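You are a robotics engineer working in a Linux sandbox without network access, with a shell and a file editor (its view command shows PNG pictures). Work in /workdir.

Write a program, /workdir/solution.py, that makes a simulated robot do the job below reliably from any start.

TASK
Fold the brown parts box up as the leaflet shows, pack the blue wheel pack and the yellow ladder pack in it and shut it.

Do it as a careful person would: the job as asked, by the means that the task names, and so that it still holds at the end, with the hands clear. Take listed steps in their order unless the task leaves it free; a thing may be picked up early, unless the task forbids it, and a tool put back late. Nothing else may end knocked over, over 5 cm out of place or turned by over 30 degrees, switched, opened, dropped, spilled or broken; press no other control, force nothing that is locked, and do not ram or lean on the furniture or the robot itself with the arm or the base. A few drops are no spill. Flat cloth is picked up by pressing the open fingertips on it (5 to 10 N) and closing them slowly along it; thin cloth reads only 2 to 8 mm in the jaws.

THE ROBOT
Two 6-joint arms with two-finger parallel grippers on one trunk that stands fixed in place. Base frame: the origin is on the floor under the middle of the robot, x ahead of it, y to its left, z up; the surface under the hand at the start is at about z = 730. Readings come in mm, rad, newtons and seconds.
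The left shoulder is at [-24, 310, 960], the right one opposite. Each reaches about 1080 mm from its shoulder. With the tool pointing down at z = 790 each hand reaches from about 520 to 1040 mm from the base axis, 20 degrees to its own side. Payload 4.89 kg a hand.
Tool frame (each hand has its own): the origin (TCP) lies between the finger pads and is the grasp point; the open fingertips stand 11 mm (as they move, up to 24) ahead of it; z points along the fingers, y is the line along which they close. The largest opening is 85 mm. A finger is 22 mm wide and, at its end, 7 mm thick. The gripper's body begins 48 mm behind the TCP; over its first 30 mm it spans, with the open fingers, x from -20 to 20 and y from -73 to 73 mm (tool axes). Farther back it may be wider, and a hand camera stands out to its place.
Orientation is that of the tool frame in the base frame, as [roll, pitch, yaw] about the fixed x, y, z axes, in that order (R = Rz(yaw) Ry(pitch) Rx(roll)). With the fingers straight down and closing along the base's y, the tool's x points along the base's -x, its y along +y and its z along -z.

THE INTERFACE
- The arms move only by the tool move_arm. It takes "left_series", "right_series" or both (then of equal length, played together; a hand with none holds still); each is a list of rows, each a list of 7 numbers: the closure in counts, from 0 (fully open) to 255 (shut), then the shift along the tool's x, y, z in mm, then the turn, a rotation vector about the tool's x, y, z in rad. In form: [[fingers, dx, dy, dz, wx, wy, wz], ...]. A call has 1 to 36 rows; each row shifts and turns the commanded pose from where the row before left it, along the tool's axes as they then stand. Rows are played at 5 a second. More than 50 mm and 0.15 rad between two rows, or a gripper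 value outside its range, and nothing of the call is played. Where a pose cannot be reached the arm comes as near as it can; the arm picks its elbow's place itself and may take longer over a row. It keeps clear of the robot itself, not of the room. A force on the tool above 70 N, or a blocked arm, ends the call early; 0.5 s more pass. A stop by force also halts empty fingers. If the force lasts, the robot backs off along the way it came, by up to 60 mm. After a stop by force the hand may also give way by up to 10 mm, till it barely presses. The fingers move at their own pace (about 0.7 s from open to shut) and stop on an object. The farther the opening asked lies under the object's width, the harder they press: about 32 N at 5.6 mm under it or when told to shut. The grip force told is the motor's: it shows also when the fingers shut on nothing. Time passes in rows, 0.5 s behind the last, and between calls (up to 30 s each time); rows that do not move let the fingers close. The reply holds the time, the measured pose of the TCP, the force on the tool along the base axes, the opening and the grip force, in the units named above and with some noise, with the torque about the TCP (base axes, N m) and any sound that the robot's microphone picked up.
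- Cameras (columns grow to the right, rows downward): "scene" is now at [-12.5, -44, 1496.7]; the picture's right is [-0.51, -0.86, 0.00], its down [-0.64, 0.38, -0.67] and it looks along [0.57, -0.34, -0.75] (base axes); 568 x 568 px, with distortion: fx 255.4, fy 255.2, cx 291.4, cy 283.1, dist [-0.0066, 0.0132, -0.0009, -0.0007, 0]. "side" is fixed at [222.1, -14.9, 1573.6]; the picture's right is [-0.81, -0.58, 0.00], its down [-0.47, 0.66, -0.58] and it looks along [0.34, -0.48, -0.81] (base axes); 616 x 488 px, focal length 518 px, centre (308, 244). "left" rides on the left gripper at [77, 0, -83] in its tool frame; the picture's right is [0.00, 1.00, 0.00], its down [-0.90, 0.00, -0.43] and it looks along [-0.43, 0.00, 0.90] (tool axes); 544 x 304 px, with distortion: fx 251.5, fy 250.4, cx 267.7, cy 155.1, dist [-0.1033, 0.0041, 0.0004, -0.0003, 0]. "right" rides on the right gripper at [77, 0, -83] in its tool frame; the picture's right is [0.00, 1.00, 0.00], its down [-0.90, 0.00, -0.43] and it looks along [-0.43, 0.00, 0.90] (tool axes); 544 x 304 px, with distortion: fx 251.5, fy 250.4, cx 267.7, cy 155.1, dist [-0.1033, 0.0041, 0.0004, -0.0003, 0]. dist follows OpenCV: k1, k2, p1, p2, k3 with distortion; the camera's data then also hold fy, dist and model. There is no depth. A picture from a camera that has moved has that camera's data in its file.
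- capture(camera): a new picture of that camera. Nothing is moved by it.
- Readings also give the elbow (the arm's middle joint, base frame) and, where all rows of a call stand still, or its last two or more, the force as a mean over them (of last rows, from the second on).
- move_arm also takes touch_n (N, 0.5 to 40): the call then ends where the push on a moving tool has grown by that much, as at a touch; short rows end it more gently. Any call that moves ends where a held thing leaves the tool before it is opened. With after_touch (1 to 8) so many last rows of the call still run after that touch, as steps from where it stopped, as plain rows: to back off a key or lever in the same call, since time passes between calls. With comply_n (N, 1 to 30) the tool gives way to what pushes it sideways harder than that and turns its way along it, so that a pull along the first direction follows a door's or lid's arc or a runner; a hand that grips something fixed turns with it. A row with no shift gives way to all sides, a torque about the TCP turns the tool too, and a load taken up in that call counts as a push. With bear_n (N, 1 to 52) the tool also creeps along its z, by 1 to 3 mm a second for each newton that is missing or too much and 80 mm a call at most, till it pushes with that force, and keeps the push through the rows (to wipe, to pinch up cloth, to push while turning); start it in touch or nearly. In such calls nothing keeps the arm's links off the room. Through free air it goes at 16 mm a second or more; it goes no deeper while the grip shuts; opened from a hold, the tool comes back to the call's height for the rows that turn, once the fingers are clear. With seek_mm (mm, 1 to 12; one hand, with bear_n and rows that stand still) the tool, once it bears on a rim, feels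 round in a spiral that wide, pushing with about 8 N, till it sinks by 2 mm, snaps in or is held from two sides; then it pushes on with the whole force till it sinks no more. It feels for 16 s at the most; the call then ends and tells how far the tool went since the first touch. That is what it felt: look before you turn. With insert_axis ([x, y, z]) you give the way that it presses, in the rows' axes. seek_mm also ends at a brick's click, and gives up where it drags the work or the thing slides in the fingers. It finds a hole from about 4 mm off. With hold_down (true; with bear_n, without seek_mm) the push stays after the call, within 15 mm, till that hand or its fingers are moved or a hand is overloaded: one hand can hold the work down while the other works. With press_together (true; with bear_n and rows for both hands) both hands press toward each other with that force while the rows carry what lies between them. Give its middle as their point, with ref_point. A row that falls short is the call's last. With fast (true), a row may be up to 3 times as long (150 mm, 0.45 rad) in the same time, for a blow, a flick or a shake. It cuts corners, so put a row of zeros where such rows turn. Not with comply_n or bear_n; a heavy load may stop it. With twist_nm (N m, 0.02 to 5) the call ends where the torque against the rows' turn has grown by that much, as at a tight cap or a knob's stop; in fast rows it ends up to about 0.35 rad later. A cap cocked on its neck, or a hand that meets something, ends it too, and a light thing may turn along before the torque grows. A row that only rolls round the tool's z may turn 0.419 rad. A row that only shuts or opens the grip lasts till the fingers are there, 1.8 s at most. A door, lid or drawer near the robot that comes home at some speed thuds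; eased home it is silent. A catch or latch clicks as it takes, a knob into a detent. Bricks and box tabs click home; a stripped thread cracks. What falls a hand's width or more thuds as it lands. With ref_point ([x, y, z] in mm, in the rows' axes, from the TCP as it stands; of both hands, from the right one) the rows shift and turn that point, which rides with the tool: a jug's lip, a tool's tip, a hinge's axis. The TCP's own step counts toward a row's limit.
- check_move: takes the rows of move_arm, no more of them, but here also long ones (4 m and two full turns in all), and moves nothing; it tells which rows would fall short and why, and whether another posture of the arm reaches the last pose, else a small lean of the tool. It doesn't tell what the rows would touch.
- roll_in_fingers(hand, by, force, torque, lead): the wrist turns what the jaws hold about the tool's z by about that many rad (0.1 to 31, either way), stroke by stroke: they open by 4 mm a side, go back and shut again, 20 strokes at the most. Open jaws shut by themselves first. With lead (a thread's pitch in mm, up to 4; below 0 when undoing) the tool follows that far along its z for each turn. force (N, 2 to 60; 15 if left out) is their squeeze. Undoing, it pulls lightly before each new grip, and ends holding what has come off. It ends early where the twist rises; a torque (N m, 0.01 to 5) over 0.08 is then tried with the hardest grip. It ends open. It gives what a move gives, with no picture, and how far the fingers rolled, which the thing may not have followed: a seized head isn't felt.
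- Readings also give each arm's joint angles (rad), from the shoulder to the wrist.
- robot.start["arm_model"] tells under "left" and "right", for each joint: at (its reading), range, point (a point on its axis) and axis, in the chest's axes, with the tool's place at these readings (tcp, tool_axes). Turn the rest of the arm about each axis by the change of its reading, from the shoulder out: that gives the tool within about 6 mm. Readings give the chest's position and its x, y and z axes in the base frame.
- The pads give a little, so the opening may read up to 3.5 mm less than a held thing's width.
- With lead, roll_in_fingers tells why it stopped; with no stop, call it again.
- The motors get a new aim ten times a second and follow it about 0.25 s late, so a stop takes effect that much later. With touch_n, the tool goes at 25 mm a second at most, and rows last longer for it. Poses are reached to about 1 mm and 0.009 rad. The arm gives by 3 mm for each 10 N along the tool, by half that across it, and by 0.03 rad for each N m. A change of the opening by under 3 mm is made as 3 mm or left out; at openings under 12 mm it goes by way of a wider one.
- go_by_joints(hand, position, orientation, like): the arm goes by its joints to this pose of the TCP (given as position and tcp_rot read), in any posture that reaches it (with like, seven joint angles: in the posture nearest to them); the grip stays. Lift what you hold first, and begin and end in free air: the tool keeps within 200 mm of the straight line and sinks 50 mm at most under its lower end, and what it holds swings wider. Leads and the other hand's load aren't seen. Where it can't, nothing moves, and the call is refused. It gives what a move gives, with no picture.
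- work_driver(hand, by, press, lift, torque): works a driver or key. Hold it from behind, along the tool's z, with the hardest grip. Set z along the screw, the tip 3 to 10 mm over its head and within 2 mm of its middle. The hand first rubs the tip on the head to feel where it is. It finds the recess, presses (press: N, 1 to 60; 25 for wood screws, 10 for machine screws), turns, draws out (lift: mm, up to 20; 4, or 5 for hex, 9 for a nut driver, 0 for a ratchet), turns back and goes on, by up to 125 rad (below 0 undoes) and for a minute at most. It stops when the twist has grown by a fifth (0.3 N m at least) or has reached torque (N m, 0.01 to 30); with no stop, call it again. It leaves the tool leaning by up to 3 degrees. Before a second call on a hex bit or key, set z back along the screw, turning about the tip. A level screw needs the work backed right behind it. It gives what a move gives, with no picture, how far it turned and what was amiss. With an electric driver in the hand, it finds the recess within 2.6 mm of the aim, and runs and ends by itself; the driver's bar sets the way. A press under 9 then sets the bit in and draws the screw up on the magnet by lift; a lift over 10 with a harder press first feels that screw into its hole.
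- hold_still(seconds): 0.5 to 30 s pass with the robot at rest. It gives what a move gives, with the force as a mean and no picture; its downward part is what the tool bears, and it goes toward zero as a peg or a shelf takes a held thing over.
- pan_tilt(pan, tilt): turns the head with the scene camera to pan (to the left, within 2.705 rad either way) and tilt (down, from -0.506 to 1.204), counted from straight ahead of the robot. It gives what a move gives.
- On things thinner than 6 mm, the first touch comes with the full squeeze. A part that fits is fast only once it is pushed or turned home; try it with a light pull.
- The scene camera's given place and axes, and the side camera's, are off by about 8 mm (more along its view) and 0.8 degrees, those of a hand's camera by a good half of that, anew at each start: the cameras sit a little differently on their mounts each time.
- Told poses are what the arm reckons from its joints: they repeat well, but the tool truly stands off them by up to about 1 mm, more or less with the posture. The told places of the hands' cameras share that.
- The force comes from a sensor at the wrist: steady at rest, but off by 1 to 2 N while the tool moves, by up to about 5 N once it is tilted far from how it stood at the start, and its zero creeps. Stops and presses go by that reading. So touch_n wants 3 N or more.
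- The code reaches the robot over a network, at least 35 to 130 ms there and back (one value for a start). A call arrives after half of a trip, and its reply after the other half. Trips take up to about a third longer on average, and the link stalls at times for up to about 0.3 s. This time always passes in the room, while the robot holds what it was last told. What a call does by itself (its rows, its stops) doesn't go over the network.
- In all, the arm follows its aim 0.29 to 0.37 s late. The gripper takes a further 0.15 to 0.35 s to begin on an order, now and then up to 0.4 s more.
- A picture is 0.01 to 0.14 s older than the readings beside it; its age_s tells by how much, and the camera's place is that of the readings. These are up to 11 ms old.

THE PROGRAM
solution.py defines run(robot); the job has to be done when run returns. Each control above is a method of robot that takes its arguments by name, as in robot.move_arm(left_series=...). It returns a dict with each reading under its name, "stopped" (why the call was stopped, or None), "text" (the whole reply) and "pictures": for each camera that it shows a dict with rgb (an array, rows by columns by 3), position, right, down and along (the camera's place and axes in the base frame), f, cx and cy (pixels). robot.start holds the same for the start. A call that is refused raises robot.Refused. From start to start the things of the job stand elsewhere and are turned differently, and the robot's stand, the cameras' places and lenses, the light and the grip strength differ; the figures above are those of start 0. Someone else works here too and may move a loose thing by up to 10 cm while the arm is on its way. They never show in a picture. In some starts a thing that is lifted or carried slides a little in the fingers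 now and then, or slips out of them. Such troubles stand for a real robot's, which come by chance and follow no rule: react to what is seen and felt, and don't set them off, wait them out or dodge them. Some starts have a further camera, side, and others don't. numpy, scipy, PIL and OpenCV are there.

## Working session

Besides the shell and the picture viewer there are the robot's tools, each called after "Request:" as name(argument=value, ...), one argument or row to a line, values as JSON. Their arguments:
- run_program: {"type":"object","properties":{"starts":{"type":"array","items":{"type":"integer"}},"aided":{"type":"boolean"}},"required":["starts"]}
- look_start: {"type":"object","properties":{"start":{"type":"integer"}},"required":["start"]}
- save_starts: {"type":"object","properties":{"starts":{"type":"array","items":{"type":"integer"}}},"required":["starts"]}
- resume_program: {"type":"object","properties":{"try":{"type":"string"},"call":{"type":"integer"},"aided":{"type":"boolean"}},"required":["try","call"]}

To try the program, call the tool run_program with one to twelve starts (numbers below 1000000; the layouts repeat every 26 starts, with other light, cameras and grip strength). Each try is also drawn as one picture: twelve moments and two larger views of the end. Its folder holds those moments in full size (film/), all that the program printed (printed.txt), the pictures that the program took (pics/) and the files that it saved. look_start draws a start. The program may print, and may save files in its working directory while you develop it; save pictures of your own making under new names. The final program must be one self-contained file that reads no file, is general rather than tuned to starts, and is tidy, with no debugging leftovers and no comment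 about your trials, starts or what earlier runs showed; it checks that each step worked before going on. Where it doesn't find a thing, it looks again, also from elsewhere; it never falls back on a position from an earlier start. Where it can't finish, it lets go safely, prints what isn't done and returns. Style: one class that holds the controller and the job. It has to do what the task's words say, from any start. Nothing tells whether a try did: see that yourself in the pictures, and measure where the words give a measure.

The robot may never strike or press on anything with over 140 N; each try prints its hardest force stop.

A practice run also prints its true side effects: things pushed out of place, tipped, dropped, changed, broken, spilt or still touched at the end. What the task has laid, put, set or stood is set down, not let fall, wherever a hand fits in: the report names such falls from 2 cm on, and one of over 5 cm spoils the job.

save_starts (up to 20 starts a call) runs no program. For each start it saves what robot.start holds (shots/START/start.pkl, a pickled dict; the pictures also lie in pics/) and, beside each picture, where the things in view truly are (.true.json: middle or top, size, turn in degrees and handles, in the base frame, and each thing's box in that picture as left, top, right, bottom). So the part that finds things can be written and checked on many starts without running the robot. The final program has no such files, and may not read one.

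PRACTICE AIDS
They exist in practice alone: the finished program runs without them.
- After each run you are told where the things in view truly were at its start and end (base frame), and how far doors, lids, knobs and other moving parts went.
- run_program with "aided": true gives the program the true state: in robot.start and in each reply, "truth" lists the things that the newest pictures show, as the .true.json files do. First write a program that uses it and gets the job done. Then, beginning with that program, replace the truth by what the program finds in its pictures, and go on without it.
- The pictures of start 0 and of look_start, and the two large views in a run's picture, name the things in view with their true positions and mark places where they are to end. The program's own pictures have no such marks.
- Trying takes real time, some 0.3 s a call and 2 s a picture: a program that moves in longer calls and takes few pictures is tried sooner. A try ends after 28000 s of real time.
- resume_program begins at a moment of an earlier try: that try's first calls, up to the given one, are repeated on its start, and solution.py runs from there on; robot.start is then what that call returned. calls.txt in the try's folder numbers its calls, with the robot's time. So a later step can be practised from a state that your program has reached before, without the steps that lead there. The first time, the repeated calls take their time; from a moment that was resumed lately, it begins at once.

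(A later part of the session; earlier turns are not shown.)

Request:
run_program(
  starts=[115,117,118,119,120,122],
)

```text
start 115: the program ran to its end; ended at 930 s after 373 calls; force stops 0; side effects: none; picture: runs/075_start115/film.png
truly, at the start (base frame, mm): brown parts box middle [760.0, 154.0, 731.0], turned 105.0 degrees; blue wheel pack middle [983.0, -137.0, 747.0], turned 0.0 degrees; brown parts box inside top [759.0, 153.0, 733.0], turned 105.0 degrees; yellow ladder pack middle [984.0, -227.0, 747.0], turned 0.0 degrees; brown parts box right back ear middle [654.0, 231.0, 731.0], turned to 0.0 degrees (shut 90.0, open 0.0); brown parts box right side middle [733.0, 253.0, 731.0], turned to 0.0 degrees (shut 90.0, open 0.0); brown parts box right lid wing middle [578.0, 200.0, 731.0], turned to 0.0 degrees (shut 90.0, open 0.0); brown parts box right front ear middle [816.0, 276.0, 731.0], turned to -0.0 degrees (shut 90.0, open 0.0); brown parts box back wall middle [680.0, 132.0, 731.0], turned to -0.0 degrees (shut 90.0, open 0.0); brown parts box lid middle [605.0, 111.0, 731.0], turned to -0.0 degrees (shut 90.0, open 0.0); brown parts box front wall middle [841.0, 176.0, 731.0], turned to -0.0 degrees (shut 90.0, open 0.0); brown parts box wall top middle [865.0, 182.0, 731.0], turned to -0.0 degrees (shut 90.0, open 0.0); brown parts box inner wall middle [888.0, 189.0, 731.0], turned to 0.0 degrees (shut 90.0, open 0.0); brown parts box left lid wing middle [627.0, 21.0, 731.0], turned to 0.0 degrees (shut 90.0, open 0.0); brown parts box lid flap middle [534.0, 92.0, 731.0], turned to 0.0 degrees (shut 90.0, open 0.0); brown parts box left back ear middle [708.0, 33.0, 731.0], turned to 0.0 degrees (shut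 90.0, open 0.0)
truly, at the end (base frame, mm): brown parts box middle [595.0, 140.0, 731.0], turned -82.0 degrees; blue wheel pack middle [615.0, 143.0, 741.0], turned 99.0 degrees; brown parts box inside top [597.0, 140.0, 733.0], turned -82.0 degrees; yellow ladder pack middle [569.0, 134.0, 741.0], turned 98.0 degrees; brown parts box left lid wing middle [590.0, 217.0, 755.0], turned to 90.2 degrees (shut 90.0, open 0.0); brown parts box right lid wing middle [612.0, 65.0, 755.0], turned to 89.8 degrees (shut 90.0, open 0.0); brown parts box left side middle [584.0, 221.0, 753.0], turned to 89.8 degrees (shut 90.0, open 0.0); brown parts box right side middle [607.0, 59.0, 753.0], turned to 89.8 degrees (shut 90.0, open 0.0); brown parts box left back ear middle [645.0, 205.0, 753.0], turned to 89.3 degrees (shut 90.0, open 0.0); brown parts box right back ear middle [662.0, 92.0, 753.0], turned to 89.3 degrees (shut 90.0, open 0.0); brown parts box lid middle [602.0, 141.0, 771.0], turned to 95.9 degrees (shut 90.0, open 0.0); brown parts box left front ear middle [530.0, 185.0, 753.0], turned to 89.5 degrees (shut 90.0, open 0.0); brown parts box right front ear middle [546.0, 78.0, 753.0], turned to 89.5 degrees (shut 90.0, open 0.0); brown parts box wall top middle [538.0, 132.0, 774.0], turned to 90.9 degrees (shut 90.0, open 0.0); brown parts box back wall middle [657.0, 149.0, 753.0], turned to 87.3 degrees (shut 90.0, open 0.0); brown parts box inner wall middle [541.0, 132.0, 753.0], turned to 88.2 degrees (shut 90.0, open 0.0)
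truly, parts that move: brown parts box right back ear turns from 90 (shut) to 0 (open) degrees: 0 at the start, -77.3 to 162.9 on the way, 89.3 at the end; brown parts box right side turns from 90 (shut) to 0 (open) degrees: 0 at the start, 0 to 160.5 on the way, 89.8 at the end; brown parts box right lid wing turns from 90 (shut) to 0 (open) degrees: 0 at the start, 0 to 171.9 on the way, 89.8 at the end; brown parts box right front ear turns from 90 (shut) to 0 (open) degrees: -0 at the start, -77.3 to 149.2 on the way, 89.5 at the end; brown parts box back wall turns from 90 (shut) to 0 (open) degrees: -0 at the start, -0.9 to 90.7 on the way, 87.3 at the end; brown parts box lid turns from 90 (shut) to 0 (open) degrees: -0 at the start, -0.1 to 95.9 on the way, 95.9 at the end; brown parts box front wall turns from 90 (shut) to 0 (open) degrees: -0 at the start, -0 to 91.7 on the way, 89.3 at the end; brown parts box wall top turns from 90 (shut) to 0 (open) degrees: -0 at the start, -0 to 96.8 on the way, 90.9 at the end
The box is folded, packed and shut.

start 117: the program ran to its end; ended at 834 s after 354 calls; force stops 0; side effects: none; picture: runs/075_start117/film.png
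truly, at the start (base frame, mm): brown parts box middle [746.0, 67.0, 731.0], turned -62.0 degrees; blue wheel pack middle [1026.0, -87.0, 747.0], turned 8.0 degrees; brown parts box inside top [747.0, 68.0, 733.0], turned -62.0 degrees; yellow ladder pack middle [1038.0, -176.0, 747.0], turned 8.0 degrees; brown parts box inner wall middle [628.0, 6.0, 731.0], turned to -0.0 degrees (shut 90.0, open 0.0); brown parts box right front ear middle [718.0, -64.0, 731.0], turned to -0.0 degrees (shut 90.0, open 0.0); brown parts box left front ear middle [622.0, 119.0, 731.0], turned to -0.0 degrees (shut 90.0, open 0.0); brown parts box wall top middle [650.0, 17.0, 731.0], turned to -0.0 degrees (shut 90.0, open 0.0); brown parts box left side middle [698.0, 159.0, 731.0], turned to 0.0 degrees (shut 90.0, open 0.0); brown parts box front wall middle [672.0, 29.0, 731.0], turned to -0.0 degrees (shut 90.0, open 0.0); brown parts box left back ear middle [771.0, 197.0, 731.0], turned to 0.0 degrees (shut 90.0, open 0.0); brown parts box right side middle [794.0, -24.0, 731.0], turned to 0.0 degrees (shut 90.0, open 0.0); brown parts box back wall middle [820.0, 106.0, 731.0], turned to -0.0 degrees (shut 90.0, open 0.0)
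truly, at the end (base frame, mm): brown parts box middle [618.0, 167.0, 731.0], turned -82.0 degrees; blue wheel pack middle [640.0, 169.0, 741.0], turned 98.0 degrees; brown parts box inside top [620.0, 167.0, 733.0], turned -82.0 degrees; yellow ladder pack middle [592.0, 161.0, 741.0], turned 95.0 degrees; brown parts box right lid wing middle [634.0, 91.0, 757.0], turned to 90.1 degrees (shut 90.0, open 0.0); brown parts box left lid wing middle [612.0, 244.0, 757.0], turned to 90.2 degrees (shut 90.0, open 0.0); brown parts box right side middle [630.0, 86.0, 753.0], turned to 90.0 degrees (shut 90.0, open 0.0); brown parts box left side middle [606.0, 248.0, 753.0], turned to 89.5 degrees (shut 90.0, open 0.0); brown parts box right back ear middle [684.0, 118.0, 753.0], turned to 89.3 degrees (shut 90.0, open 0.0); brown parts box left back ear middle [668.0, 232.0, 753.0], turned to 89.3 degrees (shut 90.0, open 0.0); brown parts box lid middle [625.0, 168.0, 772.0], turned to 94.8 degrees (shut 90.0, open 0.0); brown parts box right front ear middle [568.0, 105.0, 753.0], turned to 89.5 degrees (shut 90.0, open 0.0); brown parts box left front ear middle [552.0, 212.0, 753.0], turned to 89.5 degrees (shut 90.0, open 0.0); brown parts box wall top middle [560.0, 158.0, 775.0], turned to 82.0 degrees (shut 90.0, open 0.0); brown parts box back wall middle [680.0, 176.0, 753.0], turned to 87.2 degrees (shut 90.0, open 0.0); brown parts box lid flap middle [568.0, 160.0, 753.0], turned to 84.7 degrees (shut 90.0, open 0.0)
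truly, parts that move: brown parts box inner wall turns from 90 (shut) to 0 (open) degrees: -0 at the start, -0 to 108.5 on the way, 97 at the end; brown parts box right front ear turns from 90 (shut) to 0 (open) degrees: -0 at the start, -77.8 to 145.2 on the way, 89.5 at the end; brown parts box left front ear turns from 90 (shut) to 0 (open) degrees: -0 at the start, -78.4 to 144.7 on the way, 89.5 at the end; brown parts box wall top turns from 90 (shut) to 0 (open) degrees: -0 at the start, -0 to 97.5 on the way, 82 at the end; brown parts box left side turns from 90 (shut) to 0 (open) degrees: 0 at the start, 0 to 160.8 on the way, 89.5 at the end; brown parts box front wall turns from 90 (shut) to 0 (open) degrees: -0 at the start, -0 to 91 on the way, 89.4 at the end; brown parts box left back ear turns from 90 (shut) to 0 (open) degrees: 0 at the start, -78.3 to 160.9 on the way, 89.3 at the end; brown parts box right side turns from 90 (shut) to 0 (open) degrees: 0 at the start, 0 to 160.7 on the way, 90 at the end
The box is folded, packed and shut.

start 118: the program ran to its end; ended at 844 s after 364 calls; force stops 0; side effects: none; picture: runs/075_start118/film.png
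truly, at the start (base frame, mm): brown parts box middle [718.0, 73.0, 731.0], turned -114.0 degrees; blue wheel pack middle [993.0, -233.0, 747.0], turned -82.0 degrees; brown parts box inside top [720.0, 72.0, 733.0], turned -114.0 degrees; yellow ladder pack middle [904.0, -245.0, 747.0], turned -82.0 degrees; brown parts box left front ear middle [683.0, 202.0, 731.0], turned to -0.0 degrees (shut 90.0, open 0.0); brown parts box inner wall middle [597.0, 127.0, 731.0], turned to 0.0 degrees (shut 90.0, open 0.0); brown parts box wall top middle [620.0, 117.0, 731.0], turned to -0.0 degrees (shut 90.0, open 0.0); brown parts box left side middle [760.0, 167.0, 731.0], turned to 0.0 degrees (shut 90.0, open 0.0); brown parts box front wall middle [642.0, 107.0, 731.0], turned to -0.0 degrees (shut 90.0, open 0.0); brown parts box left back ear middle [836.0, 133.0, 731.0], turned to 0.0 degrees (shut 90.0, open 0.0); brown parts box right side middle [676.0, -21.0, 731.0], turned to 0.0 degrees (shut 90.0, open 0.0); brown parts box right front ear middle [598.0, 14.0, 731.0], turned to -0.0 degrees (shut 90.0, open 0.0); brown parts box right back ear middle [751.0, -55.0, 731.0], turned to 0.0 degrees (shut 90.0, open 0.0); brown parts box back wall middle [794.0, 39.0, 731.0], turned to -0.0 degrees (shut 90.0, open 0.0); parts box leaflet middle [998.0, 304.0, 863.0], turned -42.0 degrees; brown parts box left lid wing middle [906.0, 90.0, 731.0], turned to 0.0 degrees (shut 90.0, open 0.0)
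truly, at the end (base frame, mm): brown parts box middle [610.0, 83.0, 731.0], turned -79.0 degrees; blue wheel pack middle [629.0, 84.0, 741.0], turned -76.0 degrees; brown parts box inside top [611.0, 84.0, 733.0], turned -79.0 degrees; yellow ladder pack middle [582.0, 75.0, 741.0], turned -80.0 degrees; brown parts box left lid wing middle [600.0, 160.0, 757.0], turned to 89.4 degrees (shut 90.0, open 0.0); brown parts box right lid wing middle [629.0, 8.0, 757.0], turned to 88.8 degrees (shut 90.0, open 0.0); brown parts box left side middle [594.0, 163.0, 753.0], turned to 89.5 degrees (shut 90.0, open 0.0); brown parts box right side middle [625.0, 3.0, 753.0], turned to 89.9 degrees (shut 90.0, open 0.0); brown parts box left back ear middle [656.0, 151.0, 753.0], turned to 89.3 degrees (shut 90.0, open 0.0); brown parts box right back ear middle [678.0, 38.0, 753.0], turned to 89.3 degrees (shut 90.0, open 0.0); brown parts box lid middle [617.0, 85.0, 772.0], turned to 94.9 degrees (shut 90.0, open 0.0); brown parts box left front ear middle [542.0, 126.0, 753.0], turned to 89.5 degrees (shut 90.0, open 0.0); brown parts box right front ear middle [563.0, 19.0, 753.0], turned to 89.5 degrees (shut 90.0, open 0.0); brown parts box wall top middle [552.0, 72.0, 775.0], turned to 81.4 degrees (shut 90.0, open 0.0); brown parts box back wall middle [671.0, 95.0, 753.0], turned to 87.2 degrees (shut 90.0, open 0.0); brown parts box lid flap middle [560.0, 74.0, 753.0], turned to 84.6 degrees (shut 90.0, open 0.0)
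truly, parts that move: brown parts box left front ear turns from 90 (shut) to 0 (open) degrees: -0 at the start, -78.6 to 141.2 on the way, 89.5 at the end; brown parts box inner wall turns from 90 (shut) to 0 (open) degrees: 0 at the start, 0 to 109.5 on the way, 97.6 at the end; brown parts box wall top turns from 90 (shut) to 0 (open) degrees: -0 at the start, -0 to 96.8 on the way, 81.4 at the end; brown parts box left side turns from 90 (shut) to 0 (open) degrees: 0 at the start, 0 to 160.9 on the way, 89.5 at the end; brown parts box front wall turns from 90 (shut) to 0 (open) degrees: -0 at the start, -0 to 91.4 on the way, 89.4 at the end; brown parts box left back ear turns from 90 (shut) to 0 (open) degrees: 0 at the start, -78.6 to 159.8 on the way, 89.3 at the end; brown parts box right side turns from 90 (shut) to 0 (open) degrees: 0 at the start, 0 to 160.7 on the way, 89.9 at the end; brown parts box right front ear turns from 90 (shut) to 0 (open) degrees: -0 at the start, -78 to 147 on the way, 89.5 at the end
The box is folded, packed and shut.

start 119: the program ran to its end; ended at 874 s after 364 calls; force stops 0; side effects: none; picture: runs/075_start119/film.png
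truly, at the start (base frame, mm): brown parts box middle [668.0, 24.0, 731.0], turned 21.0 degrees; blue wheel pack middle [946.0, -229.0, 747.0], turned 155.0 degrees; brown parts box inside top [668.0, 25.0, 733.0], turned 21.0 degrees; yellow ladder pack middle [984.0, -147.0, 747.0], turned 155.0 degrees; brown parts box lid flap middle [583.0, 242.0, 731.0], turned to 0.0 degrees (shut 90.0, open 0.0); brown parts box lid middle [610.0, 174.0, 731.0], turned to -0.0 degrees (shut 90.0, open 0.0); brown parts box left lid wing middle [522.0, 143.0, 731.0], turned to 0.0 degrees (shut 90.0, open 0.0); brown parts box right lid wing middle [695.0, 210.0, 731.0], turned to 0.0 degrees (shut 90.0, open 0.0); brown parts box back wall middle [638.0, 101.0, 731.0], turned to -0.0 degrees (shut 90.0, open 0.0); brown parts box left back ear middle [542.0, 63.0, 731.0], turned to 0.0 degrees (shut 90.0, open 0.0); brown parts box right back ear middle [734.0, 138.0, 731.0], turned to 0.0 degrees (shut 90.0, open 0.0); brown parts box left side middle [572.0, -14.0, 731.0], turned to 0.0 degrees (shut 90.0, open 0.0); brown parts box right side middle [764.0, 61.0, 731.0], turned to 0.0 degrees (shut 90.0, open 0.0); brown parts box front wall middle [698.0, -54.0, 731.0], turned to -0.0 degrees (shut 90.0, open 0.0); brown parts box inner wall middle [716.0, -100.0, 731.0], turned to 0.0 degrees (shut 90.0, open 0.0); brown parts box left front ear middle [603.0, -93.0, 731.0], turned to -0.0 degrees (shut 90.0, open 0.0)
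truly, at the end (base frame, mm): brown parts box middle [558.0, 139.0, 731.0], turned -80.0 degrees; blue wheel pack middle [537.0, 134.0, 741.0], turned -80.0 degrees; brown parts box inside top [560.0, 139.0, 733.0], turned -80.0 degrees; yellow ladder pack middle [581.0, 143.0, 741.0], turned -81.0 degrees; brown parts box left lid wing middle [551.0, 216.0, 755.0], turned to 90.4 degrees (shut 90.0, open 0.0); brown parts box right lid wing middle [576.0, 64.0, 755.0], turned to 90.2 degrees (shut 90.0, open 0.0); brown parts box left side middle [545.0, 219.0, 753.0], turned to 89.8 degrees (shut 90.0, open 0.0); brown parts box right side middle [572.0, 59.0, 753.0], turned to 90.1 degrees (shut 90.0, open 0.0); brown parts box left back ear middle [606.0, 205.0, 753.0], turned to 89.4 degrees (shut 90.0, open 0.0); brown parts box right back ear middle [625.0, 92.0, 753.0], turned to 89.4 degrees (shut 90.0, open 0.0); brown parts box lid middle [565.0, 140.0, 771.0], turned to 96.1 degrees (shut 90.0, open 0.0); brown parts box left front ear middle [492.0, 183.0, 753.0], turned to 89.5 degrees (shut 90.0, open 0.0); brown parts box right front ear middle [509.0, 76.0, 753.0], turned to 89.5 degrees (shut 90.0, open 0.0); brown parts box wall top middle [500.0, 129.0, 775.0], turned to 81.1 degrees (shut 90.0, open 0.0); brown parts box back wall middle [620.0, 149.0, 753.0], turned to 87.3 degrees (shut 90.0, open 0.0); brown parts box inner wall middle [504.0, 130.0, 754.0], turned to 97.8 degrees (shut 90.0, open 0.0)
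truly, parts that move: brown parts box lid flap turns from 90 (shut) to 0 (open) degrees: 0 at the start, 0 to 110.3 on the way, 83.5 at the end; brown parts box lid turns from 90 (shut) to 0 (open) degrees: -0 at the start, -0.2 to 96.1 on the way, 96.1 at the end; brown parts box left lid wing turns from 90 (shut) to 0 (open) degrees: 0 at the start, 0 to 172 on the way, 90.4 at the end; brown parts box right lid wing turns from 90 (shut) to 0 (open) degrees: 0 at the start, 0 to 172 on the way, 90.2 at the end; brown parts box back wall turns from 90 (shut) to 0 (open) degrees: -0 at the start, -1 to 91.5 on the way, 87.3 at the end; brown parts box left back ear turns from 90 (shut) to 0 (open) degrees: 0 at the start, -78.6 to 162.5 on the way, 89.4 at the end; brown parts box right back ear turns from 90 (shut) to 0 (open) degrees: 0 at the start, -77.9 to 162.7 on the way, 89.4 at the end; brown parts box left side turns from 90 (shut) to 0 (open) degrees: 0 at the start, 0 to 160.9 on the way, 89.8 at the end
The box is folded, packed and shut.

start 120: the program ran to its end; ended at 962 s after 399 calls; force stops 0; side effects: none; picture: runs/075_start120/film.png
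truly, at the start (base frame, mm): brown parts box middle [724.0, 64.0, 731.0], turned 36.0 degrees; blue wheel pack middle [1008.0, -125.0, 747.0], turned -71.0 degrees; brown parts box inside top [723.0, 65.0, 733.0], turned 36.0 degrees; yellow ladder pack middle [923.0, -154.0, 747.0], turned -71.0 degrees; brown parts box lid flap middle [586.0, 254.0, 731.0], turned to 0.0 degrees (shut 90.0, open 0.0); brown parts box lid middle [629.0, 194.0, 731.0], turned to -0.0 degrees (shut 90.0, open 0.0); brown parts box left lid wing middle [553.0, 142.0, 731.0], turned to 0.0 degrees (shut 90.0, open 0.0); brown parts box back wall middle [675.0, 131.0, 731.0], turned to -0.0 degrees (shut 90.0, open 0.0); brown parts box right lid wing middle [702.0, 251.0, 731.0], turned to 0.0 degrees (shut 90.0, open 0.0); brown parts box left back ear middle [592.0, 70.0, 731.0], turned to 0.0 degrees (shut 90.0, open 0.0); brown parts box right back ear middle [759.0, 192.0, 731.0], turned to 0.0 degrees (shut 90.0, open 0.0); brown parts box left side middle [641.0, 3.0, 731.0], turned to 0.0 degrees (shut 90.0, open 0.0); brown parts box right side middle [808.0, 125.0, 731.0], turned to 0.0 degrees (shut 90.0, open 0.0); brown parts box left front ear middle [691.0, -66.0, 731.0], turned to -0.0 degrees (shut 90.0, open 0.0); brown parts box front wall middle [773.0, -3.0, 731.0], turned to -0.0 degrees (shut 90.0, open 0.0); brown parts box wall top middle [788.0, -23.0, 731.0], turned to -0.0 degrees (shut 90.0, open 0.0)
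truly, at the end (base frame, mm): brown parts box middle [619.0, 126.0, 731.0], turned -85.0 degrees; blue wheel pack middle [638.0, 125.0, 741.0], turned 95.0 degrees; brown parts box inside top [621.0, 126.0, 733.0], turned -85.0 degrees; yellow ladder pack middle [593.0, 123.0, 741.0], turned 92.0 degrees; brown parts box right lid wing middle [630.0, 50.0, 759.0], turned to 90.3 degrees (shut 90.0, open 0.0); brown parts box left lid wing middle [618.0, 203.0, 759.0], turned to 89.5 degrees (shut 90.0, open 0.0); brown parts box right side middle [626.0, 45.0, 753.0], turned to 90.4 degrees (shut 90.0, open 0.0); brown parts box left side middle [613.0, 208.0, 753.0], turned to 89.1 degrees (shut 90.0, open 0.0); brown parts box right back ear middle [682.0, 74.0, 753.0], turned to 89.4 degrees (shut 90.0, open 0.0); brown parts box left back ear middle [673.0, 188.0, 753.0], turned to 89.3 degrees (shut 90.0, open 0.0); brown parts box lid middle [626.0, 127.0, 774.0], turned to 93.1 degrees (shut 90.0, open 0.0); brown parts box left front ear middle [557.0, 176.0, 753.0], turned to 89.5 degrees (shut 90.0, open 0.0); brown parts box right front ear middle [565.0, 67.0, 753.0], turned to 89.6 degrees (shut 90.0, open 0.0); brown parts box wall top middle [561.0, 121.0, 775.0], turned to 81.8 degrees (shut 90.0, open 0.0); brown parts box back wall middle [682.0, 131.0, 753.0], turned to 87.0 degrees (shut 90.0, open 0.0); brown parts box lid flap middle [569.0, 122.0, 757.0], turned to 86.3 degrees (shut 90.0, open 0.0)
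truly, parts that move: brown parts box lid flap turns from 90 (shut) to 0 (open) degrees: 0 at the start, 0 to 108.9 on the way, 86.3 at the end; brown parts box lid turns from 90 (shut) to 0 (open) degrees: -0 at the start, -0.4 to 93.1 on the way, 93.1 at the end; brown parts box left lid wing turns from 90 (shut) to 0 (open) degrees: 0 at the start, 0 to 172 on the way, 89.5 at the end; brown parts box back wall turns from 90 (shut) to 0 (open) degrees: -0 at the start, -0.9 to 91.2 on the way, 87 at the end; brown parts box right lid wing turns from 90 (shut) to 0 (open) degrees: 0 at the start, 0 to 172 on the way, 90.3 at the end; brown parts box left back ear turns from 90 (shut) to 0 (open) degrees: 0 at the start, -78.2 to 162.2 on the way, 89.3 at the end; brown parts box right back ear turns from 90 (shut) to 0 (open) degrees: 0 at the start, -77.8 to 158.5 on the way, 89.4 at the end; brown parts box left side turns from 90 (shut) to 0 (open) degrees: 0 at the start, 0 to 160.8 on the way, 89.1 at the end
The box is folded, packed and shut.

start 122: the program ran to its end; ended at 853 s after 364 calls; force stops 0; side effects: none; picture: runs/075_start122/film.png
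truly, at the start (base frame, mm): brown parts box middle [638.0, 221.0, 731.0], turned 27.0 degrees; blue wheel pack middle [839.0, -114.0, 747.0], turned 144.0 degrees; brown parts box inside top [637.0, 223.0, 733.0], turned 27.0 degrees; yellow ladder pack middle [892.0, -41.0, 747.0], turned 144.0 degrees; brown parts box lid middle [565.0, 365.0, 731.0], turned to -0.0 degrees (shut 90.0, open 0.0); brown parts box right lid wing middle [647.0, 410.0, 731.0], turned to 0.0 degrees (shut 90.0, open 0.0); brown parts box back wall middle [601.0, 296.0, 731.0], turned to -0.0 degrees (shut 90.0, open 0.0); brown parts box lid flap middle [532.0, 431.0, 731.0], turned to 0.0 degrees (shut 90.0, open 0.0); brown parts box right back ear middle [693.0, 342.0, 731.0], turned to 0.0 degrees (shut 90.0, open 0.0); brown parts box left lid wing middle [481.0, 326.0, 731.0], turned to 0.0 degrees (shut 90.0, open 0.0); brown parts box left back ear middle [509.0, 249.0, 731.0], turned to 0.0 degrees (shut 90.0, open 0.0); brown parts box right side middle [730.0, 268.0, 731.0], turned to 0.0 degrees (shut 90.0, open 0.0); brown parts box left side middle [546.0, 175.0, 731.0], turned to 0.0 degrees (shut 90.0, open 0.0); brown parts box front wall middle [676.0, 147.0, 731.0], turned to -0.0 degrees (shut 90.0, open 0.0); brown parts box right front ear middle [769.0, 192.0, 731.0], turned to -0.0 degrees (shut 90.0, open 0.0); brown parts box wall top middle [687.0, 125.0, 731.0], turned to -0.0 degrees (shut 90.0, open 0.0)
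truly, at the end (base frame, mm): brown parts box middle [592.0, 181.0, 731.0], turned -78.0 degrees; blue wheel pack middle [574.0, 175.0, 741.0], turned -79.0 degrees; brown parts box inside top [594.0, 181.0, 733.0], turned -78.0 degrees; yellow ladder pack middle [618.0, 186.0, 741.0], turned -77.0 degrees; brown parts box right lid wing middle [614.0, 106.0, 756.0], turned to 88.8 degrees (shut 90.0, open 0.0); brown parts box left lid wing middle [581.0, 257.0, 756.0], turned to 89.9 degrees (shut 90.0, open 0.0); brown parts box right side middle [609.0, 101.0, 753.0], turned to 90.0 degrees (shut 90.0, open 0.0); brown parts box left side middle [575.0, 261.0, 753.0], turned to 89.6 degrees (shut 90.0, open 0.0); brown parts box right back ear middle [661.0, 137.0, 753.0], turned to 89.3 degrees (shut 90.0, open 0.0); brown parts box left back ear middle [637.0, 249.0, 753.0], turned to 89.4 degrees (shut 90.0, open 0.0); brown parts box lid middle [599.0, 182.0, 772.0], turned to 95.4 degrees (shut 90.0, open 0.0); brown parts box right front ear middle [546.0, 115.0, 753.0], turned to 89.5 degrees (shut 90.0, open 0.0); brown parts box left front ear middle [523.0, 222.0, 753.0], turned to 89.5 degrees (shut 90.0, open 0.0); brown parts box wall top middle [535.0, 168.0, 775.0], turned to 81.7 degrees (shut 90.0, open 0.0); brown parts box back wall middle [653.0, 194.0, 753.0], turned to 87.2 degrees (shut 90.0, open 0.0); brown parts box inner wall middle [539.0, 169.0, 754.0], turned to 97.3 degrees (shut 90.0, open 0.0)
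truly, parts that move: brown parts box lid turns from 90 (shut) to 0 (open) degrees: -0 at the start, -0.1 to 95.4 on the way, 95.4 at the end; brown parts box right lid wing turns from 90 (shut) to 0 (open) degrees: 0 at the start, 0 to 171.3 on the way, 88.8 at the end; brown parts box back wall turns from 90 (shut) to 0 (open) degrees: -0 at the start, -0.8 to 90.7 on the way, 87.2 at the end; brown parts box lid flap turns from 90 (shut) to 0 (open) degrees: 0 at the start, 0 to 111.9 on the way, 84.1 at the end; brown parts box right back ear turns from 90 (shut) to 0 (open) degrees: 0 at the start, -77.5 to 160.8 on the way, 89.3 at the end; brown parts box left lid wing turns from 90 (shut) to 0 (open) degrees: 0 at the start, 0 to 172 on the way, 89.9 at the end; brown parts box left back ear turns from 90 (shut) to 0 (open) degrees: 0 at the start, -78.8 to 161.8 on the way, 89.4 at the end; brown parts box right side turns from 90 (shut) to 0 (open) degrees: 0 at the start, 0 to 160.6 on the way, 90 at the end
The box is folded, packed and shut.
```

```bash
cd /workdir && cmp job.py solution.py && echo same; ls runs/075_start120 runs/075_start120/film; cat runs/075_start*/printed.txt
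```

```text
same
runs/075_start120:
calls.txt
film
film.png
pics
printed.txt
solution.py

runs/075_start120/film:
00_0s.png
01_42s.png
02_77s.png
03_120s.png
04_174s.png
05_218s.png
06_312s.png
07_390s.png
08_544s.png
09_752s.png
10_836s.png
11_962s.png
The box is folded, packed and shut.
The box is folded, packed and shut.
The box is folded, packed and shut.
The box is folded, packed and shut.
The box is folded, packed and shut.
The box is folded, packed and shut.
```

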